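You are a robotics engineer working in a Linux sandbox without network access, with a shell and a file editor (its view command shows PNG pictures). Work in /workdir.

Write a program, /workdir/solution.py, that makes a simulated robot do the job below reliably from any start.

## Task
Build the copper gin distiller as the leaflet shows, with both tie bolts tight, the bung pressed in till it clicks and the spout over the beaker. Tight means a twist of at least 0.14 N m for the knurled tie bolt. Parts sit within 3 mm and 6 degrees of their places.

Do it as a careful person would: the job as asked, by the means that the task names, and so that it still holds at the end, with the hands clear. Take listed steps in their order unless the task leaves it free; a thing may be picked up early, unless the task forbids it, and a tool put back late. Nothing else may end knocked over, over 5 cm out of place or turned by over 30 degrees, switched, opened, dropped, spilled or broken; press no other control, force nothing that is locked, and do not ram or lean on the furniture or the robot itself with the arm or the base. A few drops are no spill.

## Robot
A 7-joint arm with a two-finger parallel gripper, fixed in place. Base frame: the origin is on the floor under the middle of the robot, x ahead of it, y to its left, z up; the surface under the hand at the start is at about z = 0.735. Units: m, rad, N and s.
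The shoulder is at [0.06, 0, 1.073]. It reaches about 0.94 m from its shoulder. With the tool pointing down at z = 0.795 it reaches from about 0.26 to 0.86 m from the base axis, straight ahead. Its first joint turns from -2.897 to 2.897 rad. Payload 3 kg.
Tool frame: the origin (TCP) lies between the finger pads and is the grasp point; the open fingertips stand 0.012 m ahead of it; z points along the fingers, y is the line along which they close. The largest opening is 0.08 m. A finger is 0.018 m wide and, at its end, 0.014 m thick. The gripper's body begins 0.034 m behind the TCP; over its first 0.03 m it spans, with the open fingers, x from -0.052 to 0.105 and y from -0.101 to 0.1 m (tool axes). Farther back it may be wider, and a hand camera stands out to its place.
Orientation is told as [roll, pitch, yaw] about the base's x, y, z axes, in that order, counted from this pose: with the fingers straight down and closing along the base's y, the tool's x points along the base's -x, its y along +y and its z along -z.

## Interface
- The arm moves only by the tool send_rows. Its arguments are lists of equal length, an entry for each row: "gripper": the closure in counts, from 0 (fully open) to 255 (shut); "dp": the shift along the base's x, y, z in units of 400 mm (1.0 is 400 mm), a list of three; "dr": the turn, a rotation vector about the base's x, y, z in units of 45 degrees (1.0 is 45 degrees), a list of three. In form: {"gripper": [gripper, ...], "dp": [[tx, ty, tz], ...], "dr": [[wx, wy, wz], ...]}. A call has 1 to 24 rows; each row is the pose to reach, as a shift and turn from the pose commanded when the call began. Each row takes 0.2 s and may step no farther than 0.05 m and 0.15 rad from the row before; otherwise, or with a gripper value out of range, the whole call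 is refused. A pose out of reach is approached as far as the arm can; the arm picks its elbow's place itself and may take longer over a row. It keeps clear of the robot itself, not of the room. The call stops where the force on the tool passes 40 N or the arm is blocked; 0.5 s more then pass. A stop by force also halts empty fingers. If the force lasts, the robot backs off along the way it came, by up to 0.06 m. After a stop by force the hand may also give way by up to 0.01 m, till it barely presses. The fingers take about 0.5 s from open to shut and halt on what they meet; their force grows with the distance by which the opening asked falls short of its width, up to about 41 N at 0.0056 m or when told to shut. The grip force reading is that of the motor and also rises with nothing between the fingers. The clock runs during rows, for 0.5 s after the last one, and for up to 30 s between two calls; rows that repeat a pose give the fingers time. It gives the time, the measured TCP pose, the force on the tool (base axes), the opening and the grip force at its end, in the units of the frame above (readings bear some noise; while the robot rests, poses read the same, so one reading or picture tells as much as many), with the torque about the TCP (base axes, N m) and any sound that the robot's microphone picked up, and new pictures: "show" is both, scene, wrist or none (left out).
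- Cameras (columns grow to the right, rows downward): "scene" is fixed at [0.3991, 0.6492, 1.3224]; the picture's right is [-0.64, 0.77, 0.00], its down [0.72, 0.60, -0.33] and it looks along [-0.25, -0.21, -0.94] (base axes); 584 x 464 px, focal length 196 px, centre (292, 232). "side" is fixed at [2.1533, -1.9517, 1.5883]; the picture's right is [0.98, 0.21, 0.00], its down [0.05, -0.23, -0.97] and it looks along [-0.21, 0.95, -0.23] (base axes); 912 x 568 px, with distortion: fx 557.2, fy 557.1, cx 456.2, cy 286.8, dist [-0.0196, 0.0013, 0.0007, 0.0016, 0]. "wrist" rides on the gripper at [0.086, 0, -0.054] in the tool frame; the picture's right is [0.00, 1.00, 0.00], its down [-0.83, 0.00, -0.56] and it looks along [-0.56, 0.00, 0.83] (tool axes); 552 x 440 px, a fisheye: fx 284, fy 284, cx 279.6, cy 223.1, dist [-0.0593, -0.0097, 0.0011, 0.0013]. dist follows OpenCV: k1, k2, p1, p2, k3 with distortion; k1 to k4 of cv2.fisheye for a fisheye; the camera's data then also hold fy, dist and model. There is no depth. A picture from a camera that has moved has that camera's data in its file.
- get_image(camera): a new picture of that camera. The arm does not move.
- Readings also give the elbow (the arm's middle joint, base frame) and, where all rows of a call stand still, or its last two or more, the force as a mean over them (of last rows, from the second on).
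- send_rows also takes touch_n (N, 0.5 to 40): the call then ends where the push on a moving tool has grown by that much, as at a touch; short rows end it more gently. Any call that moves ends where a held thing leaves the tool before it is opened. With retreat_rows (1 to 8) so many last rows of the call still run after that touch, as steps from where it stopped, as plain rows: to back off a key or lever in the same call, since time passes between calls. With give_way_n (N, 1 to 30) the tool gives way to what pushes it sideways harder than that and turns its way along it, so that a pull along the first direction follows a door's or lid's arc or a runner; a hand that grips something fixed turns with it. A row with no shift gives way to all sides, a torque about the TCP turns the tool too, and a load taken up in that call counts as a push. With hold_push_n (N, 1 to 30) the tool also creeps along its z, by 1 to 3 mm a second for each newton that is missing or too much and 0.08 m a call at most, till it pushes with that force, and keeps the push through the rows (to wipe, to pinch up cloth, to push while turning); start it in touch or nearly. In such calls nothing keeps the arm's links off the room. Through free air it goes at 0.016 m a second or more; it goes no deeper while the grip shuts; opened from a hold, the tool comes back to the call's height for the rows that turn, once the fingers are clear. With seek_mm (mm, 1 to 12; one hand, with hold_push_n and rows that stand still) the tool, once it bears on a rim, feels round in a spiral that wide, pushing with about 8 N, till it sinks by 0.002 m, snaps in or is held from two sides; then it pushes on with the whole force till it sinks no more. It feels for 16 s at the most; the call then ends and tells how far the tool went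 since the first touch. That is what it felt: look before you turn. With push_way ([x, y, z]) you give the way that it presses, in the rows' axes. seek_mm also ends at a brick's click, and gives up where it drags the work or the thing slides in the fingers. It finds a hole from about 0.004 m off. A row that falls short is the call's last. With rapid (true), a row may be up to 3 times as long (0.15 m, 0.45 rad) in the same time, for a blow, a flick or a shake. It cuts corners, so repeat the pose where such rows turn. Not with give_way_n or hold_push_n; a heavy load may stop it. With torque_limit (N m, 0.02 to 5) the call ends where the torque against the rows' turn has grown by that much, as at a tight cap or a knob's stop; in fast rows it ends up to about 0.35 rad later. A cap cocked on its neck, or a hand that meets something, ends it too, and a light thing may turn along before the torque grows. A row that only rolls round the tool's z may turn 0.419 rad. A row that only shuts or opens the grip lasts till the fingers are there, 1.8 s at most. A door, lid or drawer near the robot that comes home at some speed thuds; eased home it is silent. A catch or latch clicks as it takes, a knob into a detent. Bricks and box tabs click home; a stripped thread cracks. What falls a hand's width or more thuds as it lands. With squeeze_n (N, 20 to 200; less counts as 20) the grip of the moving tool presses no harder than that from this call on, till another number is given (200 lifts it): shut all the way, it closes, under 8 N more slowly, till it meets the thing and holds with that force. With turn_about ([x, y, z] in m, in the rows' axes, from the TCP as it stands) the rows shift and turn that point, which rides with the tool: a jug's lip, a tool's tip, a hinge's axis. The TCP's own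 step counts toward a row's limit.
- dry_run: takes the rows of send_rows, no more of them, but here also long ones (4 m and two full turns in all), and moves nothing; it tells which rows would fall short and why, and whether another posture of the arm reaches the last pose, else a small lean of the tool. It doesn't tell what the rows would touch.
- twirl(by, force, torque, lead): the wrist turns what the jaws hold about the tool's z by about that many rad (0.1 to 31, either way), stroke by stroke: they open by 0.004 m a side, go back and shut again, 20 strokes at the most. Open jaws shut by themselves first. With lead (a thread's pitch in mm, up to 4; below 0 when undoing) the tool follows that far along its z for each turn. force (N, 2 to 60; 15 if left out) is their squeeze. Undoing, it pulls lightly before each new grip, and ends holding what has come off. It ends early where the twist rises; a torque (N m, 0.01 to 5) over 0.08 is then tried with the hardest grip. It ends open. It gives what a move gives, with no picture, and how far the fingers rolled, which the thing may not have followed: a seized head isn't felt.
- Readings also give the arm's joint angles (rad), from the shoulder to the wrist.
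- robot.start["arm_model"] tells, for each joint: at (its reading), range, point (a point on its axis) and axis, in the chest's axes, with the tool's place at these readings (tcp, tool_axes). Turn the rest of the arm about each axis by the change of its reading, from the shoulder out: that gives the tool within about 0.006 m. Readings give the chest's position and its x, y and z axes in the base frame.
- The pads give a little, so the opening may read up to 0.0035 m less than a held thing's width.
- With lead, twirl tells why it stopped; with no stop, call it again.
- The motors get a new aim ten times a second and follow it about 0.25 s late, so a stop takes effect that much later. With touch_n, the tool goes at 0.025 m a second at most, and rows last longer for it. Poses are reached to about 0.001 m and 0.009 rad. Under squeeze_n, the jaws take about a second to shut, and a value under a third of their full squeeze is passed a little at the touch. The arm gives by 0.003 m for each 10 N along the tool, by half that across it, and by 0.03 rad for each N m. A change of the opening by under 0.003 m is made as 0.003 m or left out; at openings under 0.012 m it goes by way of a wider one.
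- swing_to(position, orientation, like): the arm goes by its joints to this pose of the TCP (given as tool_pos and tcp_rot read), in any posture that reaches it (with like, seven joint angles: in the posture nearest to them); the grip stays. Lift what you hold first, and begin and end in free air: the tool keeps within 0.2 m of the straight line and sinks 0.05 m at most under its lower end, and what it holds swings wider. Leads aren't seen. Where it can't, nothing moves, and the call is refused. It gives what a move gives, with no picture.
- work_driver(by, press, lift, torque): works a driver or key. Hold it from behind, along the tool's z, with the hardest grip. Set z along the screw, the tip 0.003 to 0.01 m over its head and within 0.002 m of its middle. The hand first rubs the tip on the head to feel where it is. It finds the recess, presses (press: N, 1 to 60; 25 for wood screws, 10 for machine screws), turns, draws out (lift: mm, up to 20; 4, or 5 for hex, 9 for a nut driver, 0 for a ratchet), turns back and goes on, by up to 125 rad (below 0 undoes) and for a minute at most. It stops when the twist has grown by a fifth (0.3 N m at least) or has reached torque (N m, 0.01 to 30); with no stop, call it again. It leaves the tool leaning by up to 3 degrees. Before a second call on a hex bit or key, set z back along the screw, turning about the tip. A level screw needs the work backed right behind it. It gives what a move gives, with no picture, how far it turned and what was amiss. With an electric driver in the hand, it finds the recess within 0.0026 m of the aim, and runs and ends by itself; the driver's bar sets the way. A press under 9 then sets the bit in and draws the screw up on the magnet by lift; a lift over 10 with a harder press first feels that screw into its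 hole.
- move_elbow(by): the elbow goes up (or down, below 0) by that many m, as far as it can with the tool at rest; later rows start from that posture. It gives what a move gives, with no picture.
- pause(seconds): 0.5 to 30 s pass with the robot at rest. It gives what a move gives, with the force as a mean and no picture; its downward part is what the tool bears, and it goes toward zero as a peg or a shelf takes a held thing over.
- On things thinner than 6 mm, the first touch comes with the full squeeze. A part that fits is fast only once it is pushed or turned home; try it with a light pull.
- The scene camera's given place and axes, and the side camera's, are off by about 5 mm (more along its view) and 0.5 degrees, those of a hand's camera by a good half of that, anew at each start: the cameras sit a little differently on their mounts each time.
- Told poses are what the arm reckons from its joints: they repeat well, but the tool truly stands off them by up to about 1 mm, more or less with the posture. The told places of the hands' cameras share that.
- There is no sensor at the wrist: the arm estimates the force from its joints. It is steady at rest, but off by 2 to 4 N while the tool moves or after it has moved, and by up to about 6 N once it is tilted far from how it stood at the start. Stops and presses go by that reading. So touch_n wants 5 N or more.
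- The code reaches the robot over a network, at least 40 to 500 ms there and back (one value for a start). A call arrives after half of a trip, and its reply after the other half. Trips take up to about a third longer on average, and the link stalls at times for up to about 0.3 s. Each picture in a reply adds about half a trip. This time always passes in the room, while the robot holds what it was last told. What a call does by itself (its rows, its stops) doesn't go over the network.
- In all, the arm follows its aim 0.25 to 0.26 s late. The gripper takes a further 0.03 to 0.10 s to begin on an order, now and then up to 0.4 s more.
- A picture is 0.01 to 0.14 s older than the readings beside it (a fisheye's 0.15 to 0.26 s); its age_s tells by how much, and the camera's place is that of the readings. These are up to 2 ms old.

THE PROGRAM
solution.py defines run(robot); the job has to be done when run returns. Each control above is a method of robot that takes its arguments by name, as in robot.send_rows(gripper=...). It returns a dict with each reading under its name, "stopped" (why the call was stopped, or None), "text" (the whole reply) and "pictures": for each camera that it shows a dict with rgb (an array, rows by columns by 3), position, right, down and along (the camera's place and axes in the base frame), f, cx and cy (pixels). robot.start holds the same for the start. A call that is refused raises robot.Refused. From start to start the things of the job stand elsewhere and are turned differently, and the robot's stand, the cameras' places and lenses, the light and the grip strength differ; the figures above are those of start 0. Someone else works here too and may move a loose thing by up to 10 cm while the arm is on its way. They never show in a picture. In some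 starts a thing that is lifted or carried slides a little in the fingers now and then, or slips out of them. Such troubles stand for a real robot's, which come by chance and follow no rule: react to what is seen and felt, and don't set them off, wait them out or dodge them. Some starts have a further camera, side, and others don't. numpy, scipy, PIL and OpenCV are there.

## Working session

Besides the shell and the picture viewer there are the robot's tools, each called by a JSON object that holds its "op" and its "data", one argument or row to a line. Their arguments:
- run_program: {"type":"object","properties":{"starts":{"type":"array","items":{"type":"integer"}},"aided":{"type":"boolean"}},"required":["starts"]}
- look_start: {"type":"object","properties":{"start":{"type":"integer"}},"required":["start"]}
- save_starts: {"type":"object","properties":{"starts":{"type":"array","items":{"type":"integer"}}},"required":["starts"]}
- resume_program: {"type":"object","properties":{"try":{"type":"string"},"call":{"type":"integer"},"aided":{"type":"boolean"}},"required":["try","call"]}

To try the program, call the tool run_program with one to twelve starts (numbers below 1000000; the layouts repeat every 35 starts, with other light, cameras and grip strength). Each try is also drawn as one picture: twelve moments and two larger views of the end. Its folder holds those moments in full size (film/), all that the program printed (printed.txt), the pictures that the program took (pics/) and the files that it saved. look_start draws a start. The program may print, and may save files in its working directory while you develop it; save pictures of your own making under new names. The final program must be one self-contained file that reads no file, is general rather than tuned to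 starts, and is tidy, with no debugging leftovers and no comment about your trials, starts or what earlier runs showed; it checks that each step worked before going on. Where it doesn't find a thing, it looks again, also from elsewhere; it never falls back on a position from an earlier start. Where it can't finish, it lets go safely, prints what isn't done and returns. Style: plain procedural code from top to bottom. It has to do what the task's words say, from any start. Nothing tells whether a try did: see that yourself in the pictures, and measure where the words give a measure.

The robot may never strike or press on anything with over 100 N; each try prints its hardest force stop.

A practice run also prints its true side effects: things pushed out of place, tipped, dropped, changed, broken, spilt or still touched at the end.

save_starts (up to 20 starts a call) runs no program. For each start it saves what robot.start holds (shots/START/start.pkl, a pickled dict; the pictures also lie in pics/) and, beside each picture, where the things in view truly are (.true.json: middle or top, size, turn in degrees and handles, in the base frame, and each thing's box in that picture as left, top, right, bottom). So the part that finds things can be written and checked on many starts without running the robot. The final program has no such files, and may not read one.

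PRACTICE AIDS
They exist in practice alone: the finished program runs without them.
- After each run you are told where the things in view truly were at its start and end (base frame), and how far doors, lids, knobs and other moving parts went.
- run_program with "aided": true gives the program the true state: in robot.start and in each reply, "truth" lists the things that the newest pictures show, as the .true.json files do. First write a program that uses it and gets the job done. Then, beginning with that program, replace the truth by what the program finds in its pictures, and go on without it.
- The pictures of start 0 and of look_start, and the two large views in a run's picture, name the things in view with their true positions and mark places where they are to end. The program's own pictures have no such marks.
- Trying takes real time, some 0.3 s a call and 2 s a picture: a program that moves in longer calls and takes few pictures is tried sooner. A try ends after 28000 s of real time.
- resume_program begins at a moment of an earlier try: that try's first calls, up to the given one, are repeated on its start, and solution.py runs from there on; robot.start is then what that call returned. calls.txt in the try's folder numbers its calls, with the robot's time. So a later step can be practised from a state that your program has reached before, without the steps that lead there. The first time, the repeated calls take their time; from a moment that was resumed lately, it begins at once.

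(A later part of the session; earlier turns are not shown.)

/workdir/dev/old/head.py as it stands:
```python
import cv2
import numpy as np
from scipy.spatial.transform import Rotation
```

{"op": "run_program", "data": {
  "starts": [1,2,4,21,10,9],
  "aided": true
}}

```text
start 1: the program ran to its end; ended at 1805 s after 1008 calls; force stops 1, the hardest at 46 N; side effects: none; picture: runs/021_start1/film.png
truly, at the start (base frame, m): bubble plate middle [0.551, 0.532, 0.747], turned -125.0 degrees; bubble cap middle [0.161, 0.636, 0.752], turned -15.0 degrees; sight glass middle [0.151, 0.79, 0.758], turned 115.0 degrees; bubble plate middle [0.236, 0.568, 0.763], turned -45.0 degrees; bubble cap middle [0.159, 0.531, 0.752], turned 93.0 degrees; sight glass middle [0.122, 0.681, 0.758], turned -45.0 degrees; bubble plate middle [0.369, 0.293, 0.756], turned 64.0 degrees; bubble cap middle [0.115, 0.561, 0.752], turned -45.0 degrees; sight glass middle [0.059, 0.617, 0.758], turned -45.0 degrees; botanical chamber middle [0.568, 0.363, 0.764], turned -45.0 degrees; botanical basket middle [0.292, 0.405, 0.757], turned -133.0 degrees; distiller head middle [0.59, 0.23, 0.766], turned -145.0 degrees; condenser middle [0.669, 0.124, 0.831], turned -85.0 degrees; swan neck pipe middle [0.504, 0.2, 0.773], turned -45.0 degrees; dial thermometer middle [0.784, 0.148, 0.753], turned 105.0 degrees; receiving beaker middle [0.325, 0.232, 0.771], turned 43.0 degrees
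truly, at the end (base frame, m): bubble plate middle [0.377, 0.504, 0.84], turned -156.0 degrees; bubble cap middle [0.378, 0.504, 0.849], turned -48.0 degrees; sight glass middle [0.379, 0.505, 0.917], turned 69.0 degrees; bubble plate middle [0.379, 0.506, 0.906], turned -42.0 degrees; bubble cap middle [0.378, 0.505, 0.915], turned 97.0 degrees; sight glass middle [0.378, 0.504, 0.851], turned -147.0 degrees; bubble plate middle [0.378, 0.505, 0.873], turned 113.0 degrees; bubble cap middle [0.378, 0.505, 0.882], turned -55.0 degrees; sight glass middle [0.378, 0.505, 0.884], turned -53.0 degrees; botanical chamber middle [0.379, 0.504, 0.947], turned 13.0 degrees; botanical basket middle [0.378, 0.504, 0.947], turned 155.0 degrees; distiller head middle [0.382, 0.502, 0.988], turned -19.0 degrees; condenser middle [0.669, 0.124, 0.831], turned -85.0 degrees; swan neck pipe middle [0.504, 0.2, 0.773], turned -45.0 degrees; dial thermometer middle [0.331, 0.514, 0.84], turned 130.0 degrees; receiving beaker middle [0.43, 0.38, 0.785], turned -136.0 degrees
Not done: bolt, condenser, pipe.

start 2: the program ran to its end; ended at 1254 s after 673 calls; force stops 0; side effects: none; picture: runs/021_start2/film.png
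truly, at the start (base frame, m): bubble plate middle [0.232, 0.564, 0.757], turned -54.0 degrees; bubble cap middle [0.115, 0.571, 0.752], turned 14.0 degrees; sight glass middle [0.034, 0.731, 0.755], turned 117.0 degrees; bubble plate middle [-0.024, 0.475, 0.753], turned -75.0 degrees; bubble cap middle [0.141, 0.617, 0.752], turned 47.0 degrees; sight glass middle [0.113, 0.679, 0.758], turned 10.0 degrees; bubble plate middle [0.155, 0.444, 0.76], turned -45.0 degrees; bubble cap middle [0.08, 0.525, 0.752], turned -45.0 degrees; sight glass middle [0.023, 0.582, 0.758], turned -45.0 degrees; botanical chamber middle [0.499, 0.28, 0.764], turned 68.0 degrees; botanical basket middle [0.281, 0.267, 0.757], turned -90.0 degrees; distiller head middle [0.575, 0.243, 0.766], turned -45.0 degrees; condenser middle [0.576, 0.054, 0.831], turned 148.0 degrees; swan neck pipe middle [0.469, 0.165, 0.773], turned -45.0 degrees; dial thermometer middle [0.387, 0.101, 0.762], turned -36.0 degrees; receiving beaker middle [0.3, 0.17, 0.771], turned 168.0 degrees
truly, at the end (base frame, m): bubble plate middle [0.342, 0.468, 0.84], turned -79.0 degrees; bubble cap middle [0.343, 0.469, 0.882], turned -10.0 degrees; sight glass middle [0.342, 0.469, 0.917], turned 43.0 degrees; bubble plate middle [0.342, 0.469, 0.906], turned -62.0 degrees; bubble cap middle [0.342, 0.467, 0.849], turned -8.0 degrees; sight glass middle [0.342, 0.469, 0.851], turned -25.0 degrees; bubble plate middle [0.343, 0.469, 0.873], turned -108.0 degrees; bubble cap middle [0.343, 0.469, 0.915], turned -90.0 degrees; sight glass middle [0.342, 0.469, 0.884], turned -80.0 degrees; botanical chamber middle [0.342, 0.468, 0.947], turned 70.0 degrees; botanical basket middle [0.342, 0.468, 0.947],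 turned -146.0 degrees; distiller head middle [0.342, 0.468, 0.985], turned -45.0 degrees; condenser middle [0.474, 0.22, 0.061], turned 119.0 degrees; swan neck pipe middle [0.466, 0.162, 0.773], turned -45.0 degrees; dial thermometer middle [0.294, 0.477, 0.84], turned 19.0 degrees; receiving beaker middle [0.393, 0.343, 0.785], turned -7.0 degrees
Not done: condenser, pipe.

start 4: the program ran to its end; ended at 1844 s after 933 calls; force stops 1, the hardest at 48 N; side effects: none; picture: runs/021_start4/film.png
truly, at the start (base frame, m): bubble plate middle [0.539, 0.333, 0.76], turned 22.0 degrees; bubble cap middle [0.344, 0.377, 0.752], turned 160.0 degrees; sight glass middle [0.458, 0.587, 0.756], turned -33.0 degrees; bubble plate middle [0.418, 0.335, 0.763], turned -90.0 degrees; bubble cap middle [0.449, 0.415, 0.752], turned -111.0 degrees; sight glass middle [0.418, 0.495, 0.758], turned -90.0 degrees; bubble plate middle [0.254, 0.33, 0.756], turned 14.0 degrees; bubble cap middle [0.328, 0.415, 0.752], turned -90.0 degrees; sight glass middle [0.328, 0.495, 0.758], turned -90.0 degrees; botanical chamber middle [0.508, -0.045, 0.764], turned -90.0 degrees; botanical basket middle [0.242, -0.022, 0.757], turned 115.0 degrees; distiller head middle [0.478, -0.135, 0.766], turned -90.0 degrees; condenser middle [0.409, -0.32, 0.822], turned 69.0 degrees; swan neck pipe middle [0.348, -0.115, 0.773], turned -90.0 degrees; dial thermometer middle [0.333, -0.222, 0.762], turned -20.0 degrees; receiving beaker middle [0.281, 0.068, 0.771], turned -158.0 degrees
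truly, at the end (base frame, m): bubble plate middle [0.473, 0.189, 0.906], turned 22.0 degrees; bubble cap middle [0.473, 0.19, 0.915], turned 130.0 degrees; sight glass middle [0.474, 0.189, 0.917], turned -103.0 degrees; bubble plate middle [0.473, 0.189, 0.873], turned -99.0 degrees; bubble cap middle [0.473, 0.188, 0.849], turned -140.0 degrees; sight glass middle [0.473, 0.189, 0.851], turned -119.0 degrees; bubble plate middle [0.473, 0.189, 0.84], turned -56.0 degrees; bubble cap middle [0.473, 0.189, 0.882], turned -149.0 degrees; sight glass middle [0.473, 0.189, 0.884], turned -160.0 degrees; botanical chamber middle [0.474, 0.19, 0.947], turned -60.0 degrees; botanical basket middle [0.475, 0.189, 0.947], turned 71.0 degrees; distiller head middle [0.474, 0.189, 0.985], turned -90.0 degrees; condenser middle [0.461, 0.066, 0.92], turned -98.0 degrees; swan neck pipe middle [0.442, 0.185, 0.918], turned -113.0 degrees; dial thermometer middle [0.446, 0.23, 0.84], turned 89.0 degrees; receiving beaker middle [0.42, 0.066, 0.785], turned 38.0 degrees
Not done: pipe.

start 21: the program ran to its end; ended at 1673 s after 849 calls; force stops 1, the hardest at 43 N; side effects: gin bell1 on the floor; picture: runs/021_start21/film.png
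truly, at the start (base frame, m): bubble plate middle [0.646, -0.184, 0.76], turned -38.0 degrees; bubble cap middle [0.729, 0.08, 0.752], turned -39.0 degrees; sight glass middle [0.759, -0.023, 0.758], turned 124.0 degrees; bubble plate middle [0.315, -0.199, 0.756], turned 9.0 degrees; bubble cap middle [0.832, 0.041, 0.743], turned 131.0 degrees; sight glass middle [0.614, -0.051, 0.758], turned 20.0 degrees; bubble plate middle [0.397, -0.01, 0.756], turned -169.0 degrees; bubble cap middle [0.561, 0.026, 0.752], turned -135.0 degrees; sight glass middle [0.617, 0.083, 0.758], turned -135.0 degrees; botanical chamber middle [0.468, -0.474, 0.755], turned 58.0 degrees; botanical basket middle [0.303, -0.359, 0.757], turned -135.0 degrees; distiller head middle [0.083, -0.584, 0.757], turned 23.0 degrees; condenser middle [0.079, -0.421, 0.831], turned -119.0 degrees; swan neck pipe middle [0.2, -0.363, 0.773], turned -135.0 degrees; dial thermometer middle [0.124, -0.356, 0.762], turned -167.0 degrees; receiving beaker middle [0.228, -0.229, 0.771], turned -122.0 degrees
truly, at the end (base frame, m): bubble plate middle [0.504, -0.236, 0.84], turned -34.0 degrees; bubble cap middle [0.505, -0.235, 0.849], turned -64.0 degrees; sight glass middle [0.504, -0.236, 0.851], turned 40.0 degrees; bubble plate middle [0.505, -0.236, 0.873], turned 25.0 degrees; bubble cap middle [0.127, 0.229, 0.008], turned 87.0 degrees; sight glass middle [0.614, -0.051, 0.758], turned 20.0 degrees; bubble plate middle [0.505, -0.237, 0.906], turned 164.0 degrees; bubble cap middle [0.505, -0.236, 0.882], turned 170.0 degrees; sight glass middle [0.505, -0.237, 0.884], turned -150.0 degrees; botanical chamber middle [0.468, -0.474, 0.755], turned 58.0 degrees; botanical basket middle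 [0.604, 0.09, 0.757], turned 167.0 degrees; distiller head middle [0.083, -0.584, 0.757], turned 23.0 degrees; condenser middle [0.079, -0.421, 0.831], turned -119.0 degrees; swan neck pipe middle [0.2, -0.363, 0.773], turned -135.0 degrees; dial thermometer middle [0.513, -0.188, 0.84], turned -81.0 degrees; receiving beaker middle [0.38, -0.287, 0.785], turned 93.0 degrees
Not done: cap, glass, chamber, basket, head, bolt, bolt, condenser, pipe.

start 10: the program ran to its end; ended at 3068 s after 1658 calls; force stops 0; side effects: none; picture: runs/021_start10/film.png
truly, at the start (base frame, m): bubble plate middle [0.722, 0.361, 0.76], turned -134.0 degrees; bubble cap middle [0.66, 0.591, 0.747], turned 36.0 degrees; sight glass middle [0.594, 0.417, 0.758], turned 11.0 degrees; bubble plate middle [0.439, 0.457, 0.756], turned 60.0 degrees; bubble cap middle [0.506, 0.551, 0.752], turned -61.0 degrees; sight glass middle [0.695, 0.503, 0.758], turned -77.0 degrees; bubble plate middle [0.549, 0.336, 0.762], turned 176.0 degrees; bubble cap middle [0.528, 0.415, 0.752], turned -90.0 degrees; sight glass middle [0.528, 0.495, 0.758], turned -90.0 degrees; botanical chamber middle [0.708, -0.045, 0.764], turned -90.0 degrees; botanical basket middle [0.448, 0.255, 0.757], turned -125.0 degrees; distiller head middle [0.678, -0.135, 0.766], turned -90.0 degrees; condenser middle [0.583, -0.277, 0.831], turned 84.0 degrees; swan neck pipe middle [0.548, -0.115, 0.773], turned -90.0 degrees; dial thermometer middle [0.463, -0.236, 0.762], turned -16.0 degrees; receiving beaker middle [0.541, 0.135, 0.771], turned -38.0 degrees
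truly, at the end (base frame, m): bubble plate middle [0.676, 0.191, 0.873], turned -157.0 degrees; bubble cap middle [0.676, 0.191, 0.915], turned 79.0 degrees; sight glass middle [0.676, 0.191, 0.884], turned -29.0 degrees; bubble plate middle [0.674, 0.19, 0.84], turned 19.0 degrees; bubble cap middle [0.673, 0.19, 0.849], turned -86.0 degrees; sight glass middle [0.548, 0.075, 0.771], turned -62.0 degrees; bubble plate middle [0.677, 0.191, 0.906], turned 121.0 degrees; bubble cap middle [0.676, 0.191, 0.882], turned -120.0 degrees; sight glass middle [0.675, 0.19, 0.851], turned -160.0 degrees; botanical chamber middle [0.515, 0.211, 0.773], turned 93.0 degrees; botanical basket middle [0.551, 0.216, 0.766], turned 108.0 degrees; distiller head middle [0.543, 0.493, 0.768], turned -94.0 degrees; condenser middle [0.583, -0.277, 0.831], turned 84.0 degrees; swan neck pipe middle [0.548, -0.115, 0.773], turned -90.0 degrees; dial thermometer middle [0.646, 0.229, 0.84], turned 11.0 degrees; receiving beaker middle [0.621, 0.065, 0.785], turned -49.0 degrees
Not done: bolt, bolt, condenser, pipe.

start 9: the program ran to its end; ended at 899 s after 459 calls; force stops 0; side effects: none; picture: runs/021_start9/film.png
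truly, at the start (base frame, m): bubble plate middle [0.597, 0.336, 0.758], turned 105.0 degrees; bubble cap middle [0.464, 0.577, 0.752], turned -63.0 degrees; sight glass middle [0.539, 0.576, 0.758], turned -165.0 degrees; bubble plate middle [0.473, 0.324, 0.763], turned 115.0 degrees; bubble cap middle [0.551, 0.425, 0.752], turned 89.0 degrees; sight glass middle [0.493, 0.453, 0.758], turned 5.0 degrees; bubble plate middle [0.28, 0.422, 0.756], turned -70.0 degrees; bubble cap middle [0.378, 0.415, 0.752], turned -90.0 degrees; sight glass middle [0.378, 0.495, 0.758], turned -90.0 degrees; botanical chamber middle [0.558, -0.045, 0.764], turned -90.0 degrees; botanical basket middle [0.393, 0.171, 0.757], turned -176.0 degrees; distiller head middle [0.56, -0.138, 0.766], turned 71.0 degrees; condenser middle [0.339, -0.193, 0.831], turned 11.0 degrees; swan neck pipe middle [0.398, -0.115, 0.773], turned -90.0 degrees; dial thermometer middle [0.44, -0.322, 0.753], turned -59.0 degrees; receiving beaker middle [0.35, 0.019, 0.771], turned 11.0 degrees
truly, at the end (base frame, m): bubble plate middle [0.597, 0.336, 0.758], turned 105.0 degrees; sight glass middle [0.539, 0.576, 0.758], turned -165.0 degrees; bubble plate middle [0.473, 0.324, 0.763], turned 115.0 degrees; sight glass middle [0.493, 0.453, 0.758], turned 5.0 degrees; bubble plate middle [0.28, 0.422, 0.756], turned -70.0 degrees; sight glass middle [0.378, 0.495, 0.758], turned -90.0 degrees; botanical chamber middle [0.558, -0.045, 0.764], turned -90.0 degrees; botanical basket middle [0.393, 0.171, 0.757], turned -176.0 degrees; distiller head middle [0.56, -0.138, 0.766], turned 71.0 degrees; condenser middle [0.339, -0.193, 0.831], turned 11.0 degrees; swan neck pipe middle [0.394,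 -0.115, 0.773], turned -90.0 degrees; dial thermometer middle [0.44, -0.322, 0.753], turned -59.0 degrees; receiving beaker middle [0.465, -0.173, 0.765], turned 69.0 degrees; knurled tie bolt middle [0.574, -0.209, 0.827], turned -90.0 degrees; knurled tie bolt middle [0.574, -0.269, 0.827], turned -90.0 degrees; filler bung middle [0.33, 0.212, 0.756], turned 88.0 degrees
Not done: beaker, thermometer, bung, plate, cap, glass, plate, cap, glass, plate, cap, glass, chamber, basket, head, bolt, bolt, condenser, pipe.
```

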